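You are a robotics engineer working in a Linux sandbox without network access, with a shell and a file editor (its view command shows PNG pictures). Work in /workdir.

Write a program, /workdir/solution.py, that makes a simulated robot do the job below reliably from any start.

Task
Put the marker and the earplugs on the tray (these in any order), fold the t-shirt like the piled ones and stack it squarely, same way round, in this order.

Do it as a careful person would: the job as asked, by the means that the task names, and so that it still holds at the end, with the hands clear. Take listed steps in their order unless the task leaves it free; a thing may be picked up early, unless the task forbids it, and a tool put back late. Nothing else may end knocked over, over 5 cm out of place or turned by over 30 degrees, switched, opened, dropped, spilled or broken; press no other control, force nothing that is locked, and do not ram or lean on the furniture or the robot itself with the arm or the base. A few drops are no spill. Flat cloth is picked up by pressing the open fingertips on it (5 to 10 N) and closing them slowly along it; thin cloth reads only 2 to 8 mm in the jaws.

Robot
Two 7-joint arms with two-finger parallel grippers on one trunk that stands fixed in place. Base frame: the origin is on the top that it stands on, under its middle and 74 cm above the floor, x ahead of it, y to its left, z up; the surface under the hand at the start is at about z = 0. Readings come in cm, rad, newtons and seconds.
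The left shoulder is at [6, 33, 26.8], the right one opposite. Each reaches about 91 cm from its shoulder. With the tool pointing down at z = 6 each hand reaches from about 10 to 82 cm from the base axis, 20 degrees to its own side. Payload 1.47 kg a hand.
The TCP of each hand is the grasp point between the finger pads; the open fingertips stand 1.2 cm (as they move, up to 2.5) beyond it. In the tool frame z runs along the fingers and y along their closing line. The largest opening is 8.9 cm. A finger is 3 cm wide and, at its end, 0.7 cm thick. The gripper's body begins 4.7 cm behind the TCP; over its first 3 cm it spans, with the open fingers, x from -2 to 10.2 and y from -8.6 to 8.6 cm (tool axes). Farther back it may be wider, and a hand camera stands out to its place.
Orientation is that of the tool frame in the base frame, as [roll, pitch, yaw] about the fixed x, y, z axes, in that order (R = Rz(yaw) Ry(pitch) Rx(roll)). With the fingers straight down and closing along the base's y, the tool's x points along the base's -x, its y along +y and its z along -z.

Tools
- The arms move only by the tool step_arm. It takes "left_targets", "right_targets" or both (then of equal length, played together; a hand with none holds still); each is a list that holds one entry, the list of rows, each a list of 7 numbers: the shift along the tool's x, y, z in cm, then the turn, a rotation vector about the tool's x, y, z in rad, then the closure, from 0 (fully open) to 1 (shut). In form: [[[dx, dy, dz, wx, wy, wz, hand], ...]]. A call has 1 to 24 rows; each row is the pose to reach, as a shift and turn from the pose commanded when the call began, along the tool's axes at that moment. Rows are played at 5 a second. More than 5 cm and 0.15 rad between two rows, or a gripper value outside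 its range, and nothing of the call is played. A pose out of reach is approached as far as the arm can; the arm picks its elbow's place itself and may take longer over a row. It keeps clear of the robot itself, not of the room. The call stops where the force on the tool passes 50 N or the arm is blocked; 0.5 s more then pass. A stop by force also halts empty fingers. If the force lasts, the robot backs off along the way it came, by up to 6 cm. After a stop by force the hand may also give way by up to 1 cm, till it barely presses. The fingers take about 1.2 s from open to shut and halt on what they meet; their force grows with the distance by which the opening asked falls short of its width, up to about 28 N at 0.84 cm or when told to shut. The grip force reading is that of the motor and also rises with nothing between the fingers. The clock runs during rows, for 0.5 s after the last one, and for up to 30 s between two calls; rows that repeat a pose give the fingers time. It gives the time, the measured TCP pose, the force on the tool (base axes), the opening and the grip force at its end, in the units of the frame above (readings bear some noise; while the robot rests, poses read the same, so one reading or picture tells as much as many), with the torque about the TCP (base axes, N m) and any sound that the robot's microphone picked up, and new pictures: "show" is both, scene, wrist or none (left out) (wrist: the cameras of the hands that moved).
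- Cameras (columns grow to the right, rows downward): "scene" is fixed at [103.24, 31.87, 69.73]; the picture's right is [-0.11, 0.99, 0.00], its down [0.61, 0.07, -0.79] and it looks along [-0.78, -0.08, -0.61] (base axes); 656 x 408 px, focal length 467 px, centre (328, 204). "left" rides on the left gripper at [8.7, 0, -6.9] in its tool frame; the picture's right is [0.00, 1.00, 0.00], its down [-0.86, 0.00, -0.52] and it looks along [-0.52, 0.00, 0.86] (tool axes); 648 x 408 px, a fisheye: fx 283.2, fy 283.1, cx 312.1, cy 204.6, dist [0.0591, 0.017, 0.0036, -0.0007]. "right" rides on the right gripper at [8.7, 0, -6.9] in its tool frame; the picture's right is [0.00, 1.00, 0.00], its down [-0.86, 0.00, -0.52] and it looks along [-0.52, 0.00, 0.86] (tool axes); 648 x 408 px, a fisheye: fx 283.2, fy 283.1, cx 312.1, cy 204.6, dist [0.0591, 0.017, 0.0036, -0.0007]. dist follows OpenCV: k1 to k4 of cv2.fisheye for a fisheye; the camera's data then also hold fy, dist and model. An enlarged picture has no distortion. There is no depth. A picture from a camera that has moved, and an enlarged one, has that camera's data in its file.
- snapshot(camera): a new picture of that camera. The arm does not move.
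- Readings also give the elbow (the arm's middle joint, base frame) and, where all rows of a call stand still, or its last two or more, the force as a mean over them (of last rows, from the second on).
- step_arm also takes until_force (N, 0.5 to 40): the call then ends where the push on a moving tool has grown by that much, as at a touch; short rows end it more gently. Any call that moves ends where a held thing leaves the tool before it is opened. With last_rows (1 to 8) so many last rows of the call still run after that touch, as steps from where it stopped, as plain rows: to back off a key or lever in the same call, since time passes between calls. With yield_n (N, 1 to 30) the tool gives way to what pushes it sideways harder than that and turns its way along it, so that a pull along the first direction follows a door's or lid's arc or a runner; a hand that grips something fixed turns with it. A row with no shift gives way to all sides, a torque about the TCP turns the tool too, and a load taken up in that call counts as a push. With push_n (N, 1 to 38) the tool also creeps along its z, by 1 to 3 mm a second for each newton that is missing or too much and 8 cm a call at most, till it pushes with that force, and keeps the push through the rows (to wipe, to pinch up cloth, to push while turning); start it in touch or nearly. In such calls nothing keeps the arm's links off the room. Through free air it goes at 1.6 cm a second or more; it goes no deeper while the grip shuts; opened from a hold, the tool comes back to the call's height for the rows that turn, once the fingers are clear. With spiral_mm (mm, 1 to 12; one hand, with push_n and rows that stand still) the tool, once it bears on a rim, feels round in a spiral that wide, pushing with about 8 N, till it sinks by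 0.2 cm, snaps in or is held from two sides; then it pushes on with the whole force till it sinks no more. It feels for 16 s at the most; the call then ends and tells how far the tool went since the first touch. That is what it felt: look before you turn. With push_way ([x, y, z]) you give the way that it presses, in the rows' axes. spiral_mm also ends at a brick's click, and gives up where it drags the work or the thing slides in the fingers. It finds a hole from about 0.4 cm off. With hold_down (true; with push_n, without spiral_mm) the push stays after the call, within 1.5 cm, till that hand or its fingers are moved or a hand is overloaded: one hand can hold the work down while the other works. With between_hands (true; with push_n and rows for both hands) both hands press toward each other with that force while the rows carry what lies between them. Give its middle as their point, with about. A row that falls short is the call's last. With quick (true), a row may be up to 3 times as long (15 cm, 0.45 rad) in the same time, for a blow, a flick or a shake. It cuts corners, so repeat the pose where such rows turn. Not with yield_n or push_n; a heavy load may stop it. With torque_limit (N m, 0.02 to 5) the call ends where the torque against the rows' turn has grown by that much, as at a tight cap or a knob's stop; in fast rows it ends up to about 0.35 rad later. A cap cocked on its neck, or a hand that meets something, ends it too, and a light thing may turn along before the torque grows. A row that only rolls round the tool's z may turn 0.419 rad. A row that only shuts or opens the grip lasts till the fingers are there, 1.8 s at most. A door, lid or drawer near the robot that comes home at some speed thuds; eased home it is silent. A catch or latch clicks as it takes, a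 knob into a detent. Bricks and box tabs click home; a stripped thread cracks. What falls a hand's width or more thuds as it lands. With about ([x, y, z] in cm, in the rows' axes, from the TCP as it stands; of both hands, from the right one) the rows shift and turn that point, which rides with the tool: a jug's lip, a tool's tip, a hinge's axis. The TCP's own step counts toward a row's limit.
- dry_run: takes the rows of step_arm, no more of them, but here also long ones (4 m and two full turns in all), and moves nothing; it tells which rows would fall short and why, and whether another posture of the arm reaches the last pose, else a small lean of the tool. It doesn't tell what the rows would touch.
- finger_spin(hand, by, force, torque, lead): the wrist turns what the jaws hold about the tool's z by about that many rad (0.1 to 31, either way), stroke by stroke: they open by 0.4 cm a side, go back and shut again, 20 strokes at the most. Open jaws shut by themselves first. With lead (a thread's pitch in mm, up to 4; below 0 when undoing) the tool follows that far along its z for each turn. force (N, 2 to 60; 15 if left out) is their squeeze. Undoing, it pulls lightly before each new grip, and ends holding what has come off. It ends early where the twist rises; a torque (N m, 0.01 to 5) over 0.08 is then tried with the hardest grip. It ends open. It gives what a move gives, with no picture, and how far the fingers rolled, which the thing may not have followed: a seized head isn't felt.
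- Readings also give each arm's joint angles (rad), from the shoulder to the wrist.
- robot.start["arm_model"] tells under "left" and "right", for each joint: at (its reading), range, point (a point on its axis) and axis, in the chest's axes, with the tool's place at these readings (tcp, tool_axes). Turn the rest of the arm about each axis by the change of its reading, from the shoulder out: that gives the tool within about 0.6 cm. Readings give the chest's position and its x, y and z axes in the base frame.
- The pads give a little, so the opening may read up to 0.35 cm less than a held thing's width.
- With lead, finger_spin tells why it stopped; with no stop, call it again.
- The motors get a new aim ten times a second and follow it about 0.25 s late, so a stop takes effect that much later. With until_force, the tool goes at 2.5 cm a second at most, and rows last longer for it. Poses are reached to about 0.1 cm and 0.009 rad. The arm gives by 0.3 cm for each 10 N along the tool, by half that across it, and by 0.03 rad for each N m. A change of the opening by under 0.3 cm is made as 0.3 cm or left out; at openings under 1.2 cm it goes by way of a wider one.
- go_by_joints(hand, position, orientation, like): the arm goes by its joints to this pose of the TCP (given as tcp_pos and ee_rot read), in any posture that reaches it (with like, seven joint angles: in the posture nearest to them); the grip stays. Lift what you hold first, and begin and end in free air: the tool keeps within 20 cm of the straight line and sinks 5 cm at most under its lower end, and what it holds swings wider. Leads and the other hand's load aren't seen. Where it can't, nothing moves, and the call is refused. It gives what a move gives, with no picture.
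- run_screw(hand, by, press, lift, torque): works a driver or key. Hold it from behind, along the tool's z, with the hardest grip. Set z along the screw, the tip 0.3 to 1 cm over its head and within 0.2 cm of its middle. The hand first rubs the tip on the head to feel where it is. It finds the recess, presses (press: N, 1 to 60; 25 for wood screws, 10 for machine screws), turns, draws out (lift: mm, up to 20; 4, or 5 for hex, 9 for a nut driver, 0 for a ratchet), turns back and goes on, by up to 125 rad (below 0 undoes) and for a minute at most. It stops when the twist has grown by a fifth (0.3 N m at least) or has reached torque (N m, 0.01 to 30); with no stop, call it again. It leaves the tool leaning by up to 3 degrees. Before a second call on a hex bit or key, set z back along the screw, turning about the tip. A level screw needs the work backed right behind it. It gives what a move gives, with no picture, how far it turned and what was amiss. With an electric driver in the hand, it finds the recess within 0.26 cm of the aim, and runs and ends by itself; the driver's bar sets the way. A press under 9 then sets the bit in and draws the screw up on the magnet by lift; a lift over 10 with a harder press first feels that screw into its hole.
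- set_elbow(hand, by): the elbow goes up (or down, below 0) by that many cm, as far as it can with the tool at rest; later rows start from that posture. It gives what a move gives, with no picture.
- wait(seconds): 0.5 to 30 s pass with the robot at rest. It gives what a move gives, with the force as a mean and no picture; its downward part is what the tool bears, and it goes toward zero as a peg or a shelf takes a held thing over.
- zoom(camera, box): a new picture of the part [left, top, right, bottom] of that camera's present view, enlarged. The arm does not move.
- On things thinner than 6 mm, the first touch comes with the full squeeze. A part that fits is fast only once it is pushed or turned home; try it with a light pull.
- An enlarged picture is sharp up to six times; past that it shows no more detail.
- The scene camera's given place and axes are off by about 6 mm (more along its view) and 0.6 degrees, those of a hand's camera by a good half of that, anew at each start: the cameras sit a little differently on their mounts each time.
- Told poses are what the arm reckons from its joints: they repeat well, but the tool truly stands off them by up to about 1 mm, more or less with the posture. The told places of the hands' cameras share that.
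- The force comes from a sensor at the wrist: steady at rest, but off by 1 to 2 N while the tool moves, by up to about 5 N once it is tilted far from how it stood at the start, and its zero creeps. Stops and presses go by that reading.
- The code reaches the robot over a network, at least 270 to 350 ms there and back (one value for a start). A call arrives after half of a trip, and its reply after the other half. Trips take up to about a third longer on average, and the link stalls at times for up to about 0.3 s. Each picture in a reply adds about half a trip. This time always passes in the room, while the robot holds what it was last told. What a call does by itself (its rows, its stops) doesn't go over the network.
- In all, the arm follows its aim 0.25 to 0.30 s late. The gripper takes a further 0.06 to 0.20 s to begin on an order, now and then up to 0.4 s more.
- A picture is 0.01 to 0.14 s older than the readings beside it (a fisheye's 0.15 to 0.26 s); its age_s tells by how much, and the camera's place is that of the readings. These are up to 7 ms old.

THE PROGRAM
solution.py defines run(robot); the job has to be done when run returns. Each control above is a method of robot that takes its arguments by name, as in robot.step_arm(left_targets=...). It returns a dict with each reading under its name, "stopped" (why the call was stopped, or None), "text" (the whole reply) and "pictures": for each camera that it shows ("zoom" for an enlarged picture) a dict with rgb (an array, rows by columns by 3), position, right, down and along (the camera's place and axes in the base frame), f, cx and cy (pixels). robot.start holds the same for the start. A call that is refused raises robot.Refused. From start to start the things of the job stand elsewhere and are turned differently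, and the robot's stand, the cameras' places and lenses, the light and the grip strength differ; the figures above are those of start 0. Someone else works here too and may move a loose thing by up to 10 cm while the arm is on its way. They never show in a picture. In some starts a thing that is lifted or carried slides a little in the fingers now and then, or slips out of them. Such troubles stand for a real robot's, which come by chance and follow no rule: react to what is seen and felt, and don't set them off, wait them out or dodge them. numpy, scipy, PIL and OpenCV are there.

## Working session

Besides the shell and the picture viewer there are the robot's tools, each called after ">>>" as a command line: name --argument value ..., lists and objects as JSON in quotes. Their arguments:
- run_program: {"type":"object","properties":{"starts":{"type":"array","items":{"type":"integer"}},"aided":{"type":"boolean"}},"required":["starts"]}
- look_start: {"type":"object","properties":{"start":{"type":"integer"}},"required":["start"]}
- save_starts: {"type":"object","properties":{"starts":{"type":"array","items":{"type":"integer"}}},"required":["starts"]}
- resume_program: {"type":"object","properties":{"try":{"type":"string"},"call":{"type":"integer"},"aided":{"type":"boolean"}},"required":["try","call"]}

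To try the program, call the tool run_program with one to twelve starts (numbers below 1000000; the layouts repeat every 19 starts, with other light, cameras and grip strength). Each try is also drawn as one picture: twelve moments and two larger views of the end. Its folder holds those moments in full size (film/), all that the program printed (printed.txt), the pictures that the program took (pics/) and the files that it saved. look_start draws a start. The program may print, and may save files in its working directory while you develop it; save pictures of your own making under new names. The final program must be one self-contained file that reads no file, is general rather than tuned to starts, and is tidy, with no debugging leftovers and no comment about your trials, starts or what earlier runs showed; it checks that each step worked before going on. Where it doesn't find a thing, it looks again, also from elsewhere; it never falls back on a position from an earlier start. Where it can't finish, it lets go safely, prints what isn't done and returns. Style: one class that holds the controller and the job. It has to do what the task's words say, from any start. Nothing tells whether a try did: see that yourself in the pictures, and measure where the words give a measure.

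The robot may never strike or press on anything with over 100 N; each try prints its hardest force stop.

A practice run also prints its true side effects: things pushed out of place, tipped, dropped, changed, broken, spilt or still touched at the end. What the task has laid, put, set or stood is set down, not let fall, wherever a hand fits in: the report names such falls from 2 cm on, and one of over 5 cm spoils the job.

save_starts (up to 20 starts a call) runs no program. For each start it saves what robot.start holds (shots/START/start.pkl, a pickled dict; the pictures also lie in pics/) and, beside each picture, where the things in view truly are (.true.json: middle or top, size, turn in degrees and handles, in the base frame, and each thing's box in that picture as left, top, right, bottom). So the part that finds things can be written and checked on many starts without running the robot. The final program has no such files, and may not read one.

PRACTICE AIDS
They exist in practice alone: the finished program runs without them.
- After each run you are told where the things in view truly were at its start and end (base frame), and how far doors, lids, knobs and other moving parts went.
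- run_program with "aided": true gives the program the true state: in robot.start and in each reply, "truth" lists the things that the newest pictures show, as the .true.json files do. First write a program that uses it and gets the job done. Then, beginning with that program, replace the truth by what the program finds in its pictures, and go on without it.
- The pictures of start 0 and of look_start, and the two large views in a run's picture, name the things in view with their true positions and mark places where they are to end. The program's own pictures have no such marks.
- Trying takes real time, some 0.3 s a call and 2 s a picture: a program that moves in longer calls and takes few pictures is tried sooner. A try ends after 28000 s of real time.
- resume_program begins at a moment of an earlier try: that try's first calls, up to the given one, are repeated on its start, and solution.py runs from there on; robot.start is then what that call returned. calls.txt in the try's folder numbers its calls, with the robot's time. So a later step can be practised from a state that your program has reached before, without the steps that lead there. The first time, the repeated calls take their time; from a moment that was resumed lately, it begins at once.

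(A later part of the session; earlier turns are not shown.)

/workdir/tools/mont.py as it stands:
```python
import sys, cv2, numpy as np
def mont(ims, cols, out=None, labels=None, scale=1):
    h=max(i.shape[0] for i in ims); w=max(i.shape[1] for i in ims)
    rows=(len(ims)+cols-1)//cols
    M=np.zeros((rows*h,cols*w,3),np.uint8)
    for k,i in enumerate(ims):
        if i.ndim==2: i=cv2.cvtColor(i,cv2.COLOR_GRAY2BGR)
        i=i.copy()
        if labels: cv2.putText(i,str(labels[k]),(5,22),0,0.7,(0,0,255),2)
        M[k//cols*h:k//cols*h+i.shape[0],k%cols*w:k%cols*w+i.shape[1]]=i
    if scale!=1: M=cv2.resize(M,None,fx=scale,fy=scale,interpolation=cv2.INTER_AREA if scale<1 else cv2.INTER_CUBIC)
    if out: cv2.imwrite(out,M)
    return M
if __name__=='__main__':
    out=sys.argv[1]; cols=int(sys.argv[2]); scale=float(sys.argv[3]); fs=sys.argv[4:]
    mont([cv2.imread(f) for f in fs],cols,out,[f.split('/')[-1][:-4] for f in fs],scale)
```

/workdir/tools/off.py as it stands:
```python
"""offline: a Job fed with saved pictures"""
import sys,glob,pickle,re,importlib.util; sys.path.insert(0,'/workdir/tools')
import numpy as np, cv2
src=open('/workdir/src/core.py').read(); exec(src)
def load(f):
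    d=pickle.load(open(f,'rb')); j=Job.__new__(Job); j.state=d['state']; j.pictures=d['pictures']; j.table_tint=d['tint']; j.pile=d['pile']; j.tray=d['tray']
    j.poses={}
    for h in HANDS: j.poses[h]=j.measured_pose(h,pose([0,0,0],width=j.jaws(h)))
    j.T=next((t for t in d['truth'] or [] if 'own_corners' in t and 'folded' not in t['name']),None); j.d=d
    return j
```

```bash
cd /workdir && sed -i 's/\[:1\]:/[-1:]:/' tools/final.py tools/edges.py && K=19,26,27,29,30,32,33,35,36,37; python3 tools/final.py 020 $K check_stack.look 5 && python3 tools/edges.py 020 $K | cut -c1-330
```

```text
19 far [-13.0, -13.5, -13.3, -12.7, -13.1, -13.3] near [14.1, 14.2, 14.0] fold [17.9, 19.4, 18.6] top [-15.8, -15.3, -14.5] print [1.7 0.5] C [[-14.8, -13.1], [-14.7, 13.1], [18.7, -9.4], [17.8, 12.9]] top 8.4 mid [ 2.8 -0.4] neck [-16.    0.2] pile err [0.2 0.4] -0.5
26 far [-15.6, -16.8, -17.4, -17.6, -17.2, -16.7] near [11.8, 10.8, 9.3] fold [17.3, 18.5, 1.7] top [-15.7, -15.3, -14.5] print [ 1.4 -2.1] C [[-16.1, -14.5], [-13.9, 12.0], [16.1, -15.4], [19.0, 8.5]] top 8.8 mid [ 1.7 -3.2] neck [-15.8   1. ] pile err [ 0.2 -2.4] -5.5
27 far [-12.8, -13.6, -14.1, -14.4, -14.4, -14.0] near [11.0, 13.9, 13.4] fold [18.5, 18.3, 18.5] top [-16.3, -13.3, -11.6] print [1.3 0.8] C [[-16.3, -11.6], [-14.5, 13.5], [17.6, -13.2], [18.3, 12.4]] top 7.6 mid [ 2.1 -0.4] neck [-16.1   0.6] pile err [-0.1  0.3] -1.5
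29 far [-14.2, -14.6, -15.0, -15.2, -15.2, -15.2] near [13.0, 13.0, 13.2] fold [18.9, 18.5, 18.5] top [-15.1, -14.9, -14.7] print [2.5 0.1] C [[-14.1, -13.9], [-14.8, 13.0], [17.6, -14.7], [17.4, 12.8]] top 7.9 mid [ 2.3 -0.8] neck [-16.   -0.2] pile err [ 0.3 -0.3] -0.9
30 far [-14.5, -14.9, -15.3, -15.5, -15.6, -15.3] near [13.9, 13.7, 13.9] fold [18.1, 18.0, 18.3] top [-15.9, -14.6, -13.0] print [1.8 0.4] C [[-15.1, -14.1], [-14.7, 13.2], [17.1, -14.3], [17.5, 13.3]] top 8.3 mid [ 2.  -1.1] neck [-15.8   1.6] pile err [-0.3  0.2] -0.6
32 far [-12.9, -13.6, -13.9, -13.7, -13.7, -13.4] near [10.0, 14.2, 13.9] fold [18.6, 18.1, 17.8] top [-16.6, -14.5, -11.3] print [1.  1.1] C [[-14.9, -12.6], [-14.7, 13.5], [18.1, -12.2], [18.0, 13.1]] top 8.4 mid [ 3.1 -0.7] neck [-15.9   0.4] pile err [-0.7  0.4] -0.9
33 far [-11.4, -12.9, -12.9, -13.0, -13.1, -13.2] near [14.1, 13.9, 13.7] fold [17.5, 17.9, 17.9] top [-11.7, -13.8, -15.1] print [1.4 0.8] C [[-12.1, -14.5], [-14.8, 13.4], [16.8, -11.5], [16.7, 13.2]] top 8.9 mid [ 1.1 -0.1] neck [-15.1  -0.2] pile err [-0.1  0.4] -0.8
35 far [-14.5, -14.4, -14.4, -14.2, -13.8, -13.7] near [10.2, 13.4, 13.6] fold [18.3, 18.2, 18.2] top [-14.0, -12.6, -11.5] print [2.2 0.3] C [[-14.0, -14.5], [-14.6, 13.7], [17.2, -12.3], [17.3, 12.7]] top 8.3 mid [ 1.6 -0.5] neck [-15.6  -0.3] pile err [0.1 0.1] -0.8
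36 far [-13.4, -14.0, -14.2, -14.1, -13.8, -13.4] near [14.1, 13.6, 13.6] fold [18.9, 18.2, 18.5] top [-15.4, -14.6, -13.7] print [2.8 0.4] C [[-14.5, -13.3], [-14.4, 13.1], [18.0, -12.7], [17.3, 12.7]] top 7.5 mid [ 2.  -0.6] neck [-15.1   0.4] pile err [0.  0.2] -0.6
37 far [-15.3, -15.5, -15.5, -15.3, -15.0, -14.5] near [13.1, 12.9, 12.9] fold [18.2, 17.4, 17.7] top [-13.1, -15.6, -15.4] print [ 1.5 -0.2] C [[-13.9, -14.9], [-14.7, 12.6], [17.9, -12.9], [17.9, 12.6]] top 8.4 mid [ 1.8 -1. ] neck [-15.7  -0.3] pile err [-0.6 -0.3] 0.1
```

View /workdir/view/a.png

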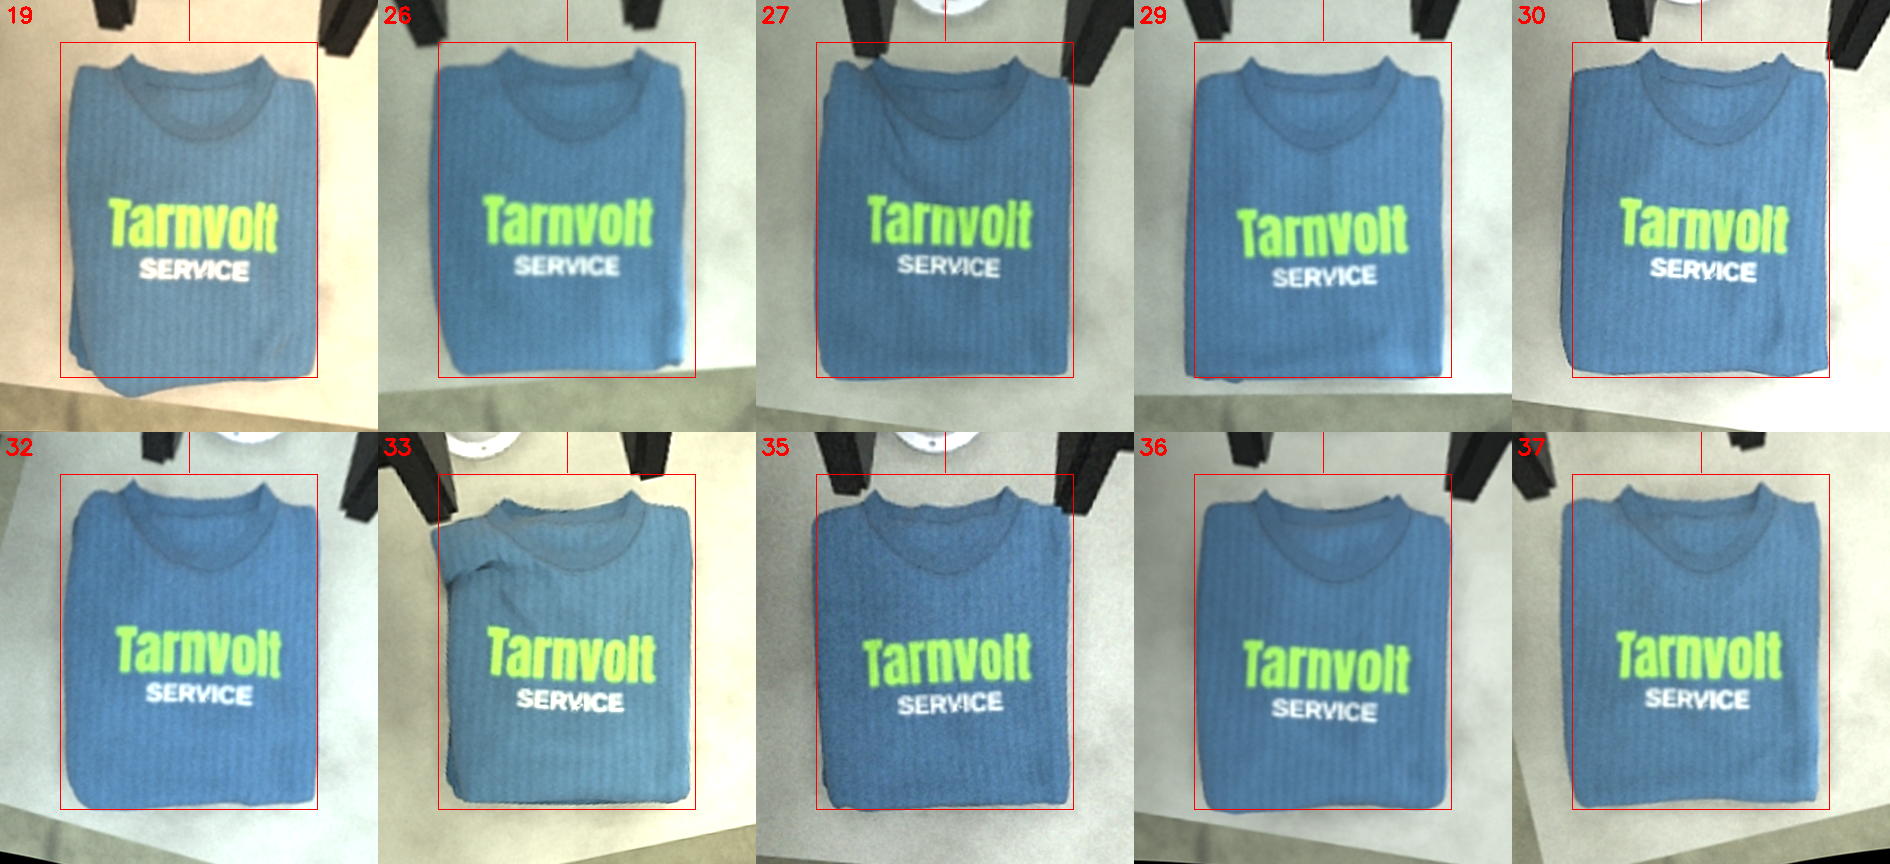

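```bash
cd /workdir && grep -B14 -A3 "^#278 " runs/020_start22/log.txt | grep -v HS | cut -c1-150; echo; grep -B16 -A3 "^#131 " runs/020_start26/log.txt | grep -v HS | cut -c1-150; echo; grep -B14 -A6 "^#222 " runs/020_start25/log.txt | cut -c1-170; ls runs/020_start25/2[12]*pkl; ls runs/020_start33/1[5-8]*pkl
```

```text
#271 t=785.4/8823 take_sleeves.lay_slantwise  |L 34.0 38.1 28.0 w0.21 F 0.0 -0.9 -0.3 |R 28.1 -19.2 16.1 w3.99 F -0.4 0.6 0.6 
#272 t=787.5/8839 lay_slantwise.look  |L 34.0 38.1 28.0 w0.21 F 0.0 -0.7 -0.1 |R 41.1 -0.0 41.0 w3.99 F 0.5 0.5 -0.2 
    = lay_slantwise 70.30
    = find_shirt (<28617>, <0>)
    = corner ([38.46, -14.58], 129.25)
    = match_sleeve (1.65, [38.46, -14.58], 129.25, 1)
    = corner ([35.89, -16.69], 129.27)
#273 t=790.4/8856 change_hold.carry  |L 31.9 27.1 12.0 w0.21 F -0.3 -0.4 0.6 |R 48.0 -30.0 32.0 w3.99 F 0.3 0.0 -0.1 
#274 t=793.1/8870 change_hold.let_go  |L 31.9 27.1 12.1 w3.99 F -0.2 -0.5 0.3 |R 48.0 -29.9 32.0 w3.99 F 0.2 0.2 -0.2 
#275 t=794.6/8872 change_hold.let_go  |L 39.0 25.4 24.1 w3.99 F -0.1 -0.1 0.5 |R 48.0 -29.9 32.0 w3.99 F 0.5 0.3 -0.3 
#276 t=797.4/8874 pinch.go_upright go_by_joints |L 36.0 -16.6 15.1 w3.99 F -0.2 -0.5 0.3 |R 48.0 -30.0 32.0 w3.99 F 0.3 0.1 -0.3 
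#277 t=799.2/8875 pinch.go_upright  |L 35.8 -16.8 15.0 w3.99 F 0.0 -0.4 0.6 |R 48.0 -30.0 32.0 w3.99 F 0.3 0.3 0.0 
#278 t=800.7/8881 pinch_tip.pinch  |L 35.9 -16.8 6.1 w3.99 F -0.6 1.2 3.2 |R 48.0 -30.0 32.0 w3.99 F 0.5 0.3 -0.1 stopped in row 2 (left hand): the fo
    = pinch False
#279 t=802.5/8891 pinch_tip.let_go  |L 35.9 -16.8 6.2 w3.99 F 0.1 0.8 1.6 |R 48.0 -30.0 32.0 w3.99 F 0.8 0.2 -0.1 
#280 t=804.5/8901 pinch_tip.let_go  |L 35.9 -16.9 18.0 w3.99 F -0.2 -0.2 0.4 |R 48.0 -30.0 32.0 w3.99 F 0.6 0.1 -0.1 

#123 t=314.6/4927 lay_slantwise.carry  |L 34.1 42.8 28.0 w0.29 F 0.1 -0.4 -0.2 |R 28.1 -14.6 16.0 w0.44 F 0.7 -0.1 -0.2 
#124 t=316.4/4956 take_sleeves.lay_slantwise  |L 34.1 42.8 28.0 w0.29 F 0.1 -0.2 -0.3 |R 28.1 -14.6 16.1 w4.04 F 0.2 -0.1 -0.3 
#125 t=318.5/4983 lay_slantwise.look  |L 34.1 42.8 28.0 w0.29 F 0.1 0.0 0.0 |R 41.1 4.8 41.0 w4.04 F 0.3 -0.1 -0.4 
    = lay_slantwise 70.33
    = find_shirt (<29863>, <97>)
    = corner ([38.86, -9.66], 135.44)
    = match_sleeve (1.42, [38.86, -9.66], 135.44, 1)
    = corner ([36.31, -12.26], 135.51)
#126 t=321.4/5025 change_hold.carry  |L 32.1 31.8 11.9 w0.29 F -0.1 0.2 0.1 |R 48.0 -30.0 32.1 w4.04 F 0.4 -0.1 -0.3 
#127 t=323.3/5051 change_hold.let_go  |L 32.1 31.8 12.0 w3.96 F 0.2 0.8 0.1 |R 48.0 -30.0 32.1 w4.04 F 0.4 -0.2 -0.1 
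#128 t=325.5/5065 change_hold.let_go  |L 40.0 31.4 24.0 w3.96 F 0.1 0.3 0.3 |R 48.0 -30.0 32.1 w4.04 F 0.3 0.0 -0.3 
#129 t=328.3/5068 pinch.go_upright go_by_joints |L 36.4 -12.2 15.1 w3.96 F 0.0 0.2 0.2 |R 48.0 -30.0 32.1 w4.04 F 0.4 0.0 -0.3 
#130 t=330.1/5069 pinch.go_upright  |L 36.2 -12.3 14.9 w3.96 F 0.1 0.5 0.4 |R 48.0 -30.0 32.1 w4.04 F 0.4 0.1 0.0 
#131 t=331.6/5088 pinch_tip.pinch  |L 36.3 -13.4 6.0 w4.04 F 0.9 0.2 2.5 |R 48.0 -30.0 32.1 w4.04 F 0.1 -0.1 0.0 stopped in row 2 (left hand): the for
    = pinch False
#132 t=333.3/5111 pinch_tip.let_go  |L 36.4 -13.3 6.1 w4.0 F 1.2 0.7 2.6 |R 48.0 -30.0 32.1 w4.04 F 0.1 -0.4 0.0 
#133 t=334.7/5128 pinch_tip.let_go  |L 36.2 -13.2 18.0 w3.96 F 0.0 0.6 0.3 |R 48.0 -30.0 32.1 w4.04 F 0.4 0.1 -0.2 

#216 t=613.7/7244 pinch_tip.pinch  |L 33.0 42.0 59.9 w0.21 F 0.3 0.0 -1.2 |R 38.9 21.0 3.8 w3.95 F -0.5 0.9 -0.1 
#217 t=617.9/7272 pinch_tip.pinch  |L 33.0 42.0 59.9 w0.21 F 0.2 0.0 -1.1 |R 39.0 21.3 2.9 w0.47 F -0.6 1.1 7.5 
    = pinch True
    = pinch_tip True
    = take_lowest_tip True
#218 t=621.2/7301 spread.carry  |L 52.0 44.7 60.0 w0.21 F 0.2 -0.6 -0.2 |R 51.9 -13.2 59.5 w0.44 F 0.1 1.3 -1.0 
          HS [[50.4, -13.1, 57.1], [58.1, -7.4, 39.4], [60.9, 45.6, 39.5], [51.5, 2.9, 31.4]] N [54.0, 35.3, 42.9]
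#219 t=625.1/7331 spread.stretch  |L 52.0 51.1 60.0 w0.0 F -0.2 0.3 0.0 |R 51.8 -19.8 59.4 w0.44 F 0.2 0.5 -0.9 stopped in row 7 (left hand): the held thing left the tool
    !! stretch the shirt slipped out when drawn taut
    !! spread the shirt slipped out when drawn taut
    !! lay_slantwise the shirt slipped out when drawn taut
    !! take_sleeves the shirt slipped out when drawn taut
#220 t=626.7/7342 put_down.let_go  |L 52.0 51.2 60.1 w4.01 F 0.3 -0.2 0.4 |R 51.8 -19.8 59.4 w0.44 F 0.1 0.7 -1.1 
#221 t=628.2/7351 put_down.let_go  |L 49.4 50.4 71.1 w4.01 F 0.6 -0.7 0.2 |R 51.9 -19.8 59.4 w0.44 F 0.0 0.7 -1.0 
#222 t=632.1/7383 fold_and_stack.put_down  |L 49.2 50.5 71.2 w4.01 F 0.5 -0.4 0.4 |R 46.1 23.4 46.3 w0.4 F -0.4 1.0 -0.6 stopped in row 15 (right hand): the force on the 
#223 t=633.8/7396 put_down.let_go  |L 49.2 50.5 71.2 w4.01 F 0.3 -0.4 0.5 |R 46.1 23.4 46.4 w4.01 F -0.5 0.7 0.1 
#224 t=635.0/7401 put_down.let_go  |L 49.2 50.4 71.2 w4.01 F 0.1 -0.5 0.2 |R 43.9 20.4 56.8 w4.01 F -0.1 0.8 -1.1 
#225 t=637.1/7406 take_any_tip.look  |L 40.8 37.8 41.0 w4.01 F 0.2 0.2 -0.2 |R 37.9 5.7 40.9 w4.01 F 0.0 0.4 0.2 
          HS [[40.1, 21.5, 0.8], [49.2, 22.0, 2.0], [63.0, 41.1, -10.7], [47.0, 32.5, 0.1]] N [57.2, 42.7, 0.2]
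    = find_shirt (<14981>, <577>)
#226 t=639.2/7409 take_any_tip.look  |L 59.8 46.3 40.9 w4.01 F 0.8 -0.5 -0.5 |R 41.1 13.1 40.9 w4.01 F 0.0 0.9 -0.2 
runs/020_start25/210_take_lowest_tip.carry.pkl
runs/020_start25/211_take_lowest_tip.carry.pkl
runs/020_start25/212_take_lowest_tip.look.pkl
runs/020_start25/213_take_lowest_tip.look.pkl
runs/020_start25/218_spread.carry.pkl
runs/020_start25/225_take_any_tip.look.pkl
runs/020_start25/226_take_any_tip.look.pkl
runs/020_start33/151_find_fold_line.look.pkl
runs/020_start33/152_find_fold_line.find_hem.pkl
runs/020_start33/160_fold_in_half.carry.pkl
runs/020_start33/162_fold_in_half.carry.pkl
runs/020_start33/163_fold_in_half.carry.pkl
runs/020_start33/164_fold_in_half.carry.pkl
runs/020_start33/167_find_half_fold.look.pkl
runs/020_start33/174_lay_on_pile.carry.pkl
runs/020_start33/175_lay_on_pile.carry.pkl
runs/020_start33/176_lay_on_pile.carry.pkl
runs/020_start33/177_lay_on_pile.carry.pkl
runs/020_start33/181_check_stack.look.pkl
runs/020_start33/182_put_on_tray.look.pkl
runs/020_start33/185_put_on_tray.look.pkl
```

```bash
cd /workdir && cat tools/show.py; cat tools/mont.py
```

```text
"""show.py out cols scale spec... ; spec = run/startdir:name:cam (o prefix: ortho)"""
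import sys,glob,pickle; sys.path.insert(0,'/workdir/tools')
from mont import *; from geo import *
out,cols,scale=sys.argv[1],int(sys.argv[2]),float(sys.argv[3]); ims=[];L=[]
for sp in sys.argv[4:]:
    run,ks,names,cams=sp.split(':')
    for k in ks.split(','):
        for name in names.split(','):
            for f in sorted(glob.glob(f'/workdir/runs/{run}_start{k}/*{name}.pkl')):
                d=pickle.load(open(f,'rb'))
                for c in cams.split(','):
                    p=d['pictures'].get(c.lstrip('o'))
                    if p is None: continue
                    ims.append(grid(ortho(p,0.5,5,73,-50,58,6)[:,:,::-1],5,-50,6) if c[0]=='o' else p['rgb'][:,:,::-1]); L.append(f'{k} {f.split("/")[-1][:-4]}')
mont(ims,cols,'/workdir/view/'+out+'.png',L,scale)
import sys, cv2, numpy as np
def mont(ims, cols, out=None, labels=None, scale=1):
    h=max(i.shape[0] for i in ims); w=max(i.shape[1] for i in ims)
    rows=(len(ims)+cols-1)//cols
    M=np.zeros((rows*h,cols*w,3),np.uint8)
    for k,i in enumerate(ims):
        if i.ndim==2: i=cv2.cvtColor(i,cv2.COLOR_GRAY2BGR)
        i=i.copy()
        if labels: cv2.putText(i,str(labels[k]),(5,22),0,0.7,(0,0,255),2)
        M[k//cols*h:k//cols*h+i.shape[0],k%cols*w:k%cols*w+i.shape[1]]=i
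    if scale!=1: M=cv2.resize(M,None,fx=scale,fy=scale,interpolation=cv2.INTER_AREA if scale<1 else cv2.INTER_CUBIC)
    if out: cv2.imwrite(out,M)
    return M
if __name__=='__main__':
    out=sys.argv[1]; cols=int(sys.argv[2]); scale=float(sys.argv[3]); fs=sys.argv[4:]
    mont([cv2.imread(f) for f in fs],cols,out,[f.split('/')[-1][:-4] for f in fs],scale)
```

```bash
cd /workdir && python3 tools/show.py a 3 0.9 020:33:151_find_fold_line.look:right 020:33:167_find_half_fold.look:right 020:33:174_lay_on_pile.carry,175_lay_on_pile.carry,176_lay_on_pile.carry,177_lay_on_pile.carry:scene; sed -n '/^#167 /,/^#181 /p' runs/020_start33/log.txt | cut -c1-170
```

```text
#167 t=455.6/5719 find_half_fold.look  |L 41.0 40.8 43.1 w4.0 F -0.4 -0.5 -0.4 |R 36.0 6.8 42.9 w3.96 F 0.0 0.5 0.2 
          HS [[25.7, -20.7, 4.1], [26.2, 25.0, 0.2], [36.9, 29.3, 0.8], [37.4, -23.1, 4.0]] N [24.0, 2.4, 0.3]
    = find_shirt (<34025>, <1458>)
    = fit_line [0.01, 57.84]
    = find_half_fold ([40.29, 2.92], -0.71, 35.17)
#168 t=458.3/5722 pinch.go_upright go_by_joints |L 41.0 40.8 43.1 w4.0 F -0.2 -0.2 -0.4 |R 55.5 15.8 10.0 w3.96 F -0.1 0.6 0.1 
#169 t=459.9/5725 pinch.go_upright  |L 41.0 40.8 43.1 w4.0 F -0.2 -0.3 -0.3 |R 55.5 15.8 10.0 w5.45 F -0.1 0.5 0.0 
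#170 t=462.0/5728 pinch.go_upright go_by_joints |L 28.3 16.2 10.0 w4.0 F 0.2 -0.3 -0.1 |R 55.5 15.8 10.0 w5.45 F 0.0 0.4 0.1 
#171 t=463.7/5731 pinch.go_upright  |L 28.4 16.1 10.0 w5.52 F -0.2 0.0 -0.3 |R 55.5 15.8 10.0 w5.45 F 0.0 0.3 0.0 
#172 t=464.8/5736 take_side.pinch  |L 28.4 16.1 3.8 w5.52 F -0.3 -0.3 -0.6 |R 55.8 16.0 4.4 w5.47 F 0.1 1.2 1.0 
#173 t=475.3/5970 take_side.pinch  |L 28.6 16.0 3.0 w0.69 F 1.0 -0.8 6.7 |R 55.7 16.0 3.0 w0.76 F -0.7 0.2 7.9 
    = pinch True
    = take_side {left:-12.08, right:15.08}
#174 t=477.8/6030 lay_on_pile.carry  |L 29.5 -4.0 48.5 w0.64 F 1.7 0.0 -1.1 |R 56.6 -4.3 48.4 w0.69 F -1.9 1.7 0.0 
          EL [-0.89, 37.3, 55.4] [7.81, -32.11, 56.5] [0.7, -0.45, 0.22, 1.9, 0.14, 1.2, 0.88]
          HS [[30.6, -7.7, 7.7], [28.9, -4.6, 38.2], [40.2, -3.4, 27.1], [42.3, -8.7, 1.0]] N [26.7, -7.8, 35.1]
#175 t=482.2/6093 lay_on_pile.carry  |L 27.3 -11.1 59.4 w0.64 F 1.2 -0.5 -1.4 |R 53.4 -18.3 59.4 w0.69 F -1.6 1.7 0.3 
          EL [-0.2, 36.99, 55.62] [2.71, -35.22, 56.31] [0.75, -0.42, 0.26, 1.77, 0.21, 0.94, 0.77]
          HS [[27.1, -14.3, 19.6], [26.7, -13.2, 50.3], [37.6, -11.7, 38.6], [36.2, -19.2, 12.3]] N [24.0, -14.9, 47.4]
#176 t=485.5/6148 lay_on_pile.carry  |L 22.2 -37.6 32.8 w0.6 F 0.9 -0.5 -0.9 |R 47.5 -50.0 33.9 w0.69 F -1.0 1.1 -0.4 
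          EL [12.2, 17.42, 51.4] [2.51, -36.71, 56.08] [1.06, 0.43, 0.42, 1.89, 0.37, -0.42, 0.66]
          HS [[23.9, -28.8, 4.1], [21.5, -40.5, 24.2], [31.9, -38.3, 12.4], [35.4, -23.4, 4.4]] N [18.6, -42.3, 21.7]
#177 t=488.7/6210 lay_on_pile.carry  |L 27.4 -13.0 7.7 w0.55 F -0.7 -1.2 0.7 |R 54.7 -19.2 7.8 w0.48 F -0.9 -1.2 2.4 
          EL [10.61, 21.89, 54.0] [19.09, -26.6, 52.8] [1.13, 0.24, 0.1, 2.5, 0.51, -0.14, 0.49]
          HS [[23.9, -28.4, 4.1], [25.2, -21.6, 4.3], [32.6, -33.6, 6.1], [35.3, -23.3, 4.3]] N [22.5, -25.1, 4.2]
#178 t=490.6/6244 lay_on_pile.let_go  |L 27.5 -12.9 7.7 w3.96 F -0.4 0.1 -0.4 |R 54.6 -19.1 7.8 w4.0 F 0.3 0.6 0.3 
          EL [10.69, 22.01, 54.1] [19.11, -26.69, 52.8] [1.12, 0.24, 0.11, 2.5, 0.5, -0.14, 0.49]
#179 t=492.5/6264 lay_on_pile.let_go  |L 26.4 -10.6 19.0 w3.96 F -0.6 0.2 -0.3 |R 54.6 -19.2 19.9 w4.0 F 0.1 0.5 -0.2 
          EL [8.0, 25.91, 55.61] [14.7, -29.39, 54.99] [1.68, 0.08, -0.56, 2.07, 0.04, 0.99, 0.89]
#180 t=495.2/6267 fold_and_stack.check_stack  |L 41.1 29.8 41.0 w3.96 F -0.3 -0.2 -0.1 |R 54.6 -19.2 19.9 w4.0 F 0.3 0.4 0.0 
#181 t=497.1/6271 check_stack.look  |L 41.1 29.7 41.0 w4.0 F -0.5 -0.2 -0.4 |R 39.7 -27.5 47.9 w4.0 F -0.3 0.7 0.1 
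```

View /workdir/view/a.png

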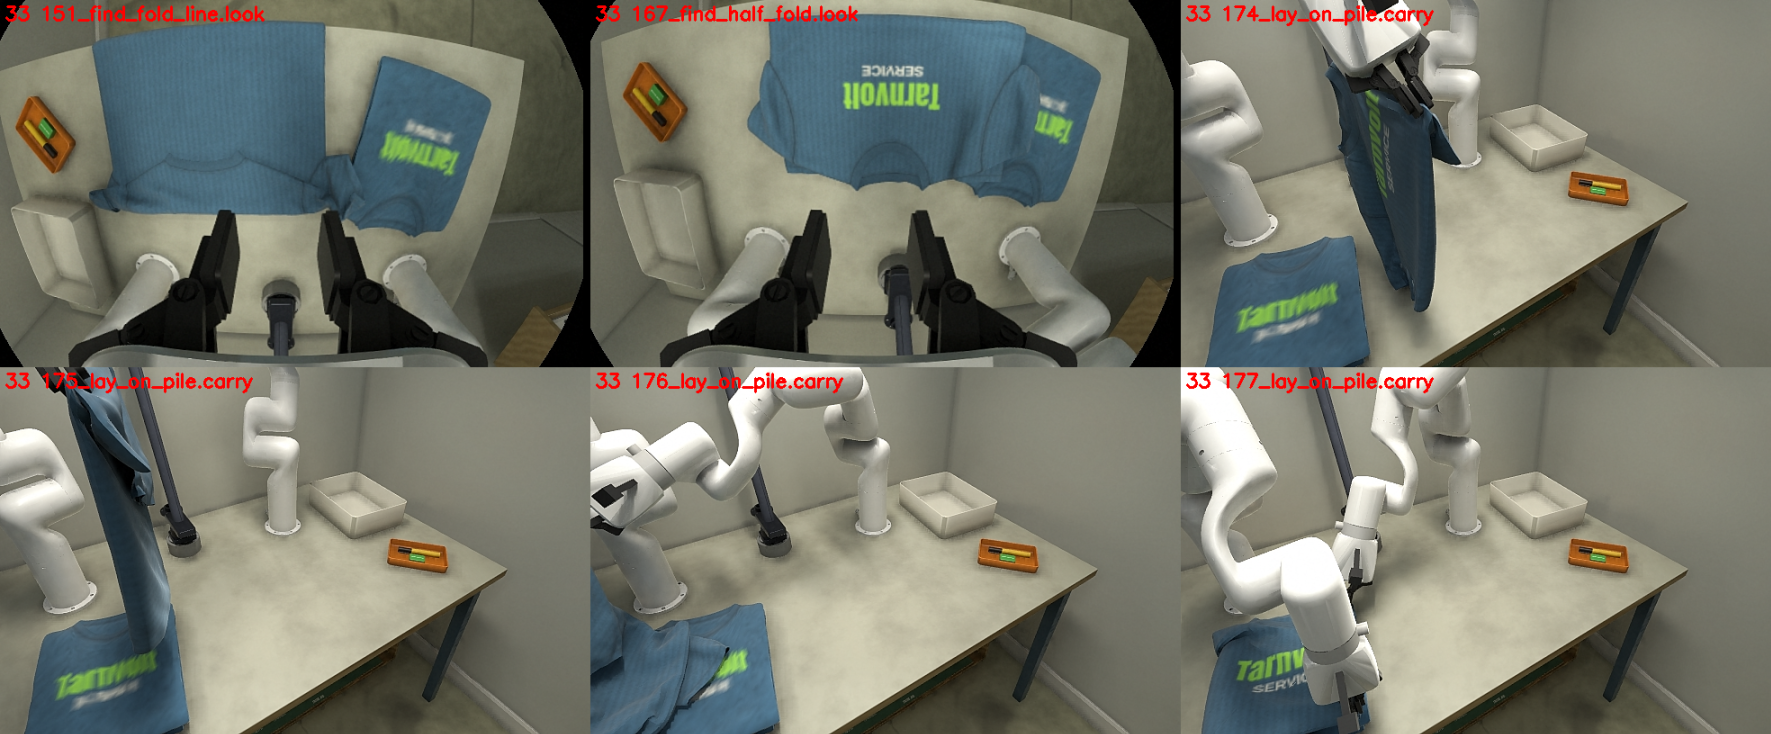

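```bash
cd /workdir && wc -l src/core.py && sed -n 1,330p src/core.py
```

```text
905 src/core.py
"""Put the marker and the earplugs on the tray, then fold the t-shirt onto the pile.

The shirt is taken by both sleeve tips, laid out face up, folded in half, and then laid
on the pile in a to-and-fro sweep that turns both of its sides under.
Lengths are in cm and angles in degrees, in the base frame.
"""
import cv2
import numpy as np
from scipy import ndimage
from scipy.spatial.transform import Rotation

HANDS = ('left', 'right')
SIDE = {'left': 1, 'right': -1}
SHOULDER = {'left': np.array([6.0, 33.0]), 'right': np.array([6.0, -33.0])}
UPPER_ARM, FOREARM = 29.8, 35.1
OPENING = 8.9
ROUNDS = 5                        # how often the shirt may be begun anew
PATIENCE = 1700                   # seconds after which no further hold on it is tried
TOUCH = 2.4                       # height of the TCP when the fingertips meet the table

# Longest shift (cm) and turn (rad) of one row.
FAST, BRISK, SLOW, CREEP = (11, 0.4), (7, 0.3), (4.5, 0.14), (1, 0.14)

# The table as a map: one cell per CELL cm, rows along x and columns along y.
CELL = 0.2
MAP = np.stack(np.meshgrid(np.arange(10, 72, CELL), np.arange(-62, 82, CELL), indexing='ij'), -1)

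# Size of the things, and how far across the tray each is put.
THINGS = {'earplugs': {'length': 4.5, 'width': 3.2, 'across': 1.9},
          'marker': {'length': 12.4, 'width': 1.7, 'across': 2.3}}
TRAY_SIZE = (17.0, 11.0)
LOOKOUTS = [(41, 30), (46, 48), (46, 10), (38, 62), (36, -4)]

# The shirt: its outline from a sleeve's cuff over the shoulder to the neck, and where it folds.
SLEEVE_OUTLINE = np.array([(0, 12), (0, 0), (19, -1), (34, 0), (36.5, 5), (40, 8.3)], float)
BODY_WIDTH = 49.0
HEM_TO_FOLD = 34.0
SIDE_FOLD = 13.1                  # from the shirt's middle line to where its side is taken
PILE_TOP = 4.0
PILE_SIZE = (37.0, 28.5)          # with a margin of about 0.8 all round
PRINT_OFFSET = 1.4                # of the print from the middle of a folded shirt, toward the fold

# The sweep over the pile: each hand's distance from the line where it ends, its height and its lean.
SWEEP_END = 12.0
SWEEP_CREEP = 0.7                 # how far the cloth creeps toward its fold on the way
SWEEP = {'left': [(-1, 56, 48), (9.5, 46, 62), (18, 38, 68), (26.5, 30, 70), (15, 17.5, 50), (3, 5.5, 33), (0.3, 3.8, 30)],
         'right': [(-1, 56, 42), (11, 46, 22), (22, 38, 12), (32, 30, 10), (17.5, 17.5, 0), (3, 5.5, 0), (0.3, 3.8, 0)]}
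PARKED = (48, -30, 32)            # the right hand, while the left works alone


def unit(azimuth):
    return np.array([np.cos(np.radians(azimuth)), np.sin(np.radians(azimuth))])


def azimuth(vector):
    return float(np.degrees(np.arctan2(vector[1], vector[0])))


def wrap(angle, period=360):
    return (angle + period / 2) % period - period / 2


def axes(angle):
    """Rows: the direction of that azimuth and the one to its left."""
    return np.array([unit(angle), unit(angle + 90)])


def radial(hand, point):
    return azimuth(np.asarray(point[:2]) - SHOULDER[hand])


def reach(hand, point):
    return float(np.linalg.norm(np.asarray(point[:2]) - SHOULDER[hand]))


def clear_of_shoulder(hand, point, least, most=np.inf):
    """The point's x and y, moved toward or away from the shoulder till its distance is in that range."""
    return SHOULDER[hand] + unit(radial(hand, point)) * np.clip(reach(hand, point), least, most)


def spin_along(hand, point, angle):
    """The handier of the two spins in which the jaws close across that direction."""
    return radial(hand, point) + wrap(angle - radial(hand, point), 180)


def pose(point, spin=0.0, lean=0.0, toward=None, width=0.0):
    """A hand's pose: x, y, z, lean of the fingers (2), azimuth of the camera side, opening."""
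    return np.array([*point, *(lean * unit(spin if toward is None else toward)), spin, width], float)


def changed(old, point=None, by=(0, 0, 0), z=None, width=None):
    new = old.copy()
    new[:3] = (old[:3] if point is None else point) + np.asarray(by)
    new[2] = new[2] if z is None else z
    new[6] = old[6] if width is None else width
    return new


def rotation(hand_pose):
    lean = Rotation.from_rotvec([hand_pose[4], -hand_pose[3], 0], degrees=True)
    return lean * Rotation.from_euler('xz', [180, hand_pose[5]], degrees=True)


def arm_shape(hand, point, lean):
    """For an upright arm whose fingers lean outward: the distance from shoulder to wrist, and the upper arm's tilt back."""
    sin, cos = np.sin(np.radians(lean)), np.cos(np.radians(lean))
    out = reach(hand, point) - 24.7 * sin - 7.6 * cos
    up = point[2] - 26.8 + 24.7 * cos - 7.6 * sin
    span = np.hypot(out, up)
    bend = np.arccos(np.clip((UPPER_ARM ** 2 + span ** 2 - FOREARM ** 2) / (2 * UPPER_ARM * span), -1, 1))
    return span, np.degrees(np.arctan2(up, out) + bend) - 90


def easy_pose(hand, point, spin, width=0.0):
    """The pose at that point with the least lean that keeps the arm well within its range."""
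    leans = np.arange(-50, 116.0)
    span, back = arm_shape(hand, point, leans)
    cost = (0.5 * (leans / 30) ** 2 + np.maximum(span - 56, 0) ** 2 / 3
            + np.maximum(20 - span, 0) ** 2 / 3 + np.maximum(back - 18, 0) ** 2 / 15)
    return pose(point, spin, leans[cost.argmin()], radial(hand, point), width)


def upright_joints(hand, goal):
    """Near enough, the joint angles of that pose with the elbow straight above the arm."""
    out = radial(hand, goal)
    lean = goal[3:5] @ unit(out)
    span, back = arm_shape(hand, goal, lean)
    shoulder = -back - 10
    elbow = np.degrees(np.arccos(np.clip((span ** 2 - UPPER_ARM ** 2 - FOREARM ** 2) / (2 * UPPER_ARM * FOREARM), -1, 1))) + 23
    return np.radians([-SIDE[hand] * out, shoulder, 0, elbow, 0, 180 - lean - shoulder - elbow, SIDE[hand] * (goal[5] - out)])


def finger_length(width):
    """How far the fingertips stand beyond the TCP at that opening."""
    return np.sqrt(5.5 ** 2 - (width / 2 - 0.9) ** 2) - 3.0


def project(picture, points):
    """Columns and rows of base-frame points in a hand camera's fisheye picture."""
    offset = points - picture['position']
    x, y, z = (offset @ picture[axis] for axis in ('right', 'down', 'along'))
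    off_axis = np.hypot(x, y) + 1e-9
    theta = np.arctan2(off_axis, z)
    scale = theta * np.polyval([*picture['dist'][::-1], 1], theta ** 2) / off_axis
    columns = np.where(theta < 1.08, picture['cx'] + picture['f'] * scale * x, -10)
    return columns.astype(np.float32), (picture['cy'] + picture['fy'] * scale * y).astype(np.float32)


def level(height):
    """The map's cells as points at that height."""
    return np.dstack([MAP, np.full(MAP.shape[:2], height)])


def tints(picture):
    """Per pixel: log of blue over red, of green over red, and of green."""
    red, green, blue = cv2.split(np.log(cv2.GaussianBlur(picture['rgb'].astype(np.float32), (0, 0), 0.7) + 2))
    return np.dstack([blue - red, green - red, green])


def blobs(mask, least_area, join=0.0):
    """The connected parts of a map mask, largest first; parts within `join` cm count as one."""
    grown = ndimage.binary_dilation(mask, iterations=round(join / 2 / CELL)) if join else mask
    labels, _ = ndimage.label(grown)
    areas = np.bincount(labels[mask], minlength=1) * CELL ** 2
    return [mask & (labels == k) for k in np.argsort(-areas) if areas[k] >= least_area]


def garments(masks):
    """Where a view shows cloth, print and all."""
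    return ndimage.binary_opening(ndimage.binary_fill_holes(masks['cloth'] | masks['print']), iterations=2)


def darkness(masks, point, angle):
    """How much darker a short stripe through the point is than what lies on either side of it."""
    stripes = [masks['light'][within(MAP, point + across * unit(angle + 90), angle, (2.4, 1)) & masks['seen']]
               for across in (0, -2, 2)]
    if not all(len(stripe) for stripe in stripes):
        return 0.3
    return min(stripes[1].mean(), stripes[2].mean()) - stripes[0].mean()


def rectangle(points):
    """Centre, azimuth of the long side, length and width of the least rectangle round the points."""
    centre, (a, b), angle = cv2.minAreaRect(points.astype(np.float32))
    return np.array(centre), wrap(angle if a >= b else angle + 90, 180), max(a, b), min(a, b)


def within(points, centre, angle, size):
    return (np.abs((points - centre) @ axes(angle).T) <= np.asarray(size) / 2).all(-1)


def middle(points, angle):
    """The middle of the points' extent, along and across that direction."""
    return np.percentile(points @ axes(angle).T, [2, 98], axis=0).mean(0) @ axes(angle)


def corner(points, direction, side=0):
    """Where to pinch the cloth's outermost tip in that direction, and the azimuth from the tip into the cloth.

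    With a side (1 is anticlockwise from that azimuth), the pinch keeps to the edge on that side of the tip.
    """
    depth = points @ direction
    tip = points[depth.argmax()]
    tip = points[(depth > depth.max() - 0.3) & (np.linalg.norm(points - tip, axis=1) < 1.5)].mean(0)
    distance = np.linalg.norm(points - tip, axis=1)
    inward = azimuth(points[distance < 5].mean(0) - tip)
    if not side:
        return tip + 2.8 * unit(inward), inward
    edge = max((side * wrap(azimuth(point - tip) - inward) for point in points[np.abs(distance - 3.3) < 0.2]), default=0)
    return tip + 3.3 * unit(inward + side * (min(edge, 60) - 13)), inward


def sharpest_corner(cloth, allowed):
    """Where to pinch the sharpest tip of the flap that lies farthest from the robot, and the azimuth into it."""
    flap = cloth & allowed
    if not flap.any():
        raise RuntimeError('no part of the shirt is within reach')
    flap &= MAP[..., 0] > MAP[flap][:, 0].max() - 8
    tip = MAP[flap][ndimage.gaussian_filter(cloth.astype(float), 3.5 / CELL)[flap].argmin()]
    near = MAP[cloth][np.linalg.norm(MAP[cloth] - tip, axis=1) < 6]
    return corner(near, unit(azimuth(tip - near.mean(0))), 1)


def fit_line(along, across):
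    """Slope and offset of the straight line through most of the points."""
    keep = np.abs(across - np.median(across)) < 6
    for _ in range(3):
        line = np.polyfit(along[keep], across[keep], 1)
        error = np.abs(across - np.polyval(line, along))
        keep = error <= max(0.6, np.percentile(error, 70))
    return line


def match_sleeve(cloth, allowed):
    """Best fit of SLEEVE_OUTLINE to the cloth's edge: misfit, where to pinch, the way into the sleeve, handedness."""
    depth = (ndimage.distance_transform_edt(cloth) - ndimage.distance_transform_edt(~cloth)) * CELL
    marks, wanted = [], []
    for start, end in zip(SLEEVE_OUTLINE, SLEEVE_OUTLINE[1:]):
        length = np.linalg.norm(end - start)
        inward = unit(azimuth(end - start) + 90)
        for share in np.arange(1.5, length - 1, 3) / length:
            marks += [start + share * (end - start) + side * inward for side in (1, -1)]
            wanted += [1, -1]
    rim = MAP[(depth > 0) & (depth < 1.2 * CELL) & allowed][::3]
    if not len(rim):
        raise RuntimeError('no edge of the shirt is within reach')
    best = (np.inf, None, None, 0)
    for handedness in (1, -1):
        for angle in range(0, 360, 3):
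            cells = np.rint((rim[:, None] + (np.array(marks) * [1, handedness]) @ axes(angle) - MAP[0, 0]) / CELL)
            rows, columns = np.clip(cells, 0, np.array(cloth.shape) - 1).astype(int).T
            misfit = np.sqrt(np.mean(np.minimum((depth[rows, columns].T - wanted) ** 2, 16), axis=1))
            if misfit.min() < best[0]:
                best = (misfit.min(), rim[misfit.argmin()], unit(angle + 45 * handedness), handedness)
    misfit, tip, inward, handedness = best
    points = MAP[cloth]
    return (misfit, *corner(points[np.linalg.norm(points - tip, axis=1) < 9], -inward, -handedness), handedness)


class Job:
    def __init__(self, robot):
        self.robot = robot
        self.state = robot.start
        self.pictures = {}
        self.table_tint = {}
        self.poses = {}
        for hand in HANDS:
            point = self.state[hand + '_tcp_pos']
            self.poses[hand] = self.measured_pose(hand, pose(point, radial(hand, point), width=self.jaws(hand)))
        self.tray = None
        self.pile = None
        self.to_do = {name: f'put the {name} on the tray' for name in THINGS} | {'shirt': 'fold and stack the t-shirt'}

    # ------------------------------------------------------------------ motion

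    def jaws(self, hand):
        return self.state[hand + '_gripper_width']

    def measured_pose(self, hand, like):
        """Where the hand is, with the opening of that pose and the spin nearest to it."""
        point = self.state[hand + '_tcp_pos']
        turn = Rotation.from_euler('xyz', self.state[hand + '_ee_rot'])
        fingers = turn.apply([0, 0, 1])
        lean = np.degrees(np.arccos(np.clip(-fingers[2], -1, 1))) * unit(azimuth(fingers))
        upright = Rotation.from_rotvec([lean[1], -lean[0], 0], degrees=True).inv() * turn
        return np.array([*point, *lean, like[5] + wrap(azimuth(upright.apply([1, 0, 0])) - like[5]), like[6]])

    def play(self, paths, show=None, **options):
        """Play one pose per row; tells whether the hands got to the end."""
        count = len(next(iter(paths.values())))
        chunks = np.array_split(np.arange(count), -(-count // 24))
        for chunk in chunks:
            for hand, path in paths.items():
                origin, back = self.poses[hand][:3], rotation(self.poses[hand]).inv()
                options[hand + '_targets'] = [[
                    [*back.apply(path[i][:3] - origin).tolist(), *(back * rotation(path[i])).as_rotvec().tolist(),
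                     float(np.clip(1 - path[i][6] / OPENING, 0, 1))] for i in chunk]]
            if show and chunk is chunks[-1]:
                options['show'] = show
            self.state = self.robot.step_arm(**options)
            self.pictures.update(self.state.get('pictures') or {})
            arrived = not self.state['stopped']
            for hand, path in paths.items():
                goal = path[chunk[-1]]
                real = self.measured_pose(hand, goal)
                miss = max(np.linalg.norm(real[:3] - goal[:3]), 15 * (rotation(real).inv() * rotation(goal)).magnitude())
                self.poses[hand] = goal.copy() if miss < 0.4 and not self.state['stopped'] else real
                arrived = arrived and miss < 3
            if not arrived:
                return False
        return True

    def move(self, goals, pace=FAST, rest=0, **options):
        """Move the hands in step through their poses (one, or a list), then rest for some rows."""
        ways = {hand: [self.poses[hand], *np.reshape(way, (-1, 7))] for hand, way in goals.items()}
        legs = max(len(way) for way in ways.values())
        ways = {hand: way + way[-1:] * (legs - len(way)) for hand, way in ways.items()}
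        paths = {hand: [] for hand in ways}
        for leg in range(1, legs):
            rows = 1
            for way in ways.values():
                turns = [rotation(between) for between in np.linspace(way[leg - 1], way[leg], 9)]
                turn = 8 * max((a.inv() * b).magnitude() for a, b in zip(turns, turns[1:]))
                shift = np.linalg.norm(way[leg][:3] - way[leg - 1][:3])
                rows = max(rows, int(np.ceil(shift / pace[0])), int(np.ceil(turn / pace[1])))
            for hand, way in ways.items():
                paths[hand] += list(np.linspace(way[leg - 1], way[leg], rows + 1)[1:])
        if pace[0] > 5:
            options['quick'] = True
        return self.play({hand: path + path[-1:] * rest for hand, path in paths.items()}, **options)
```

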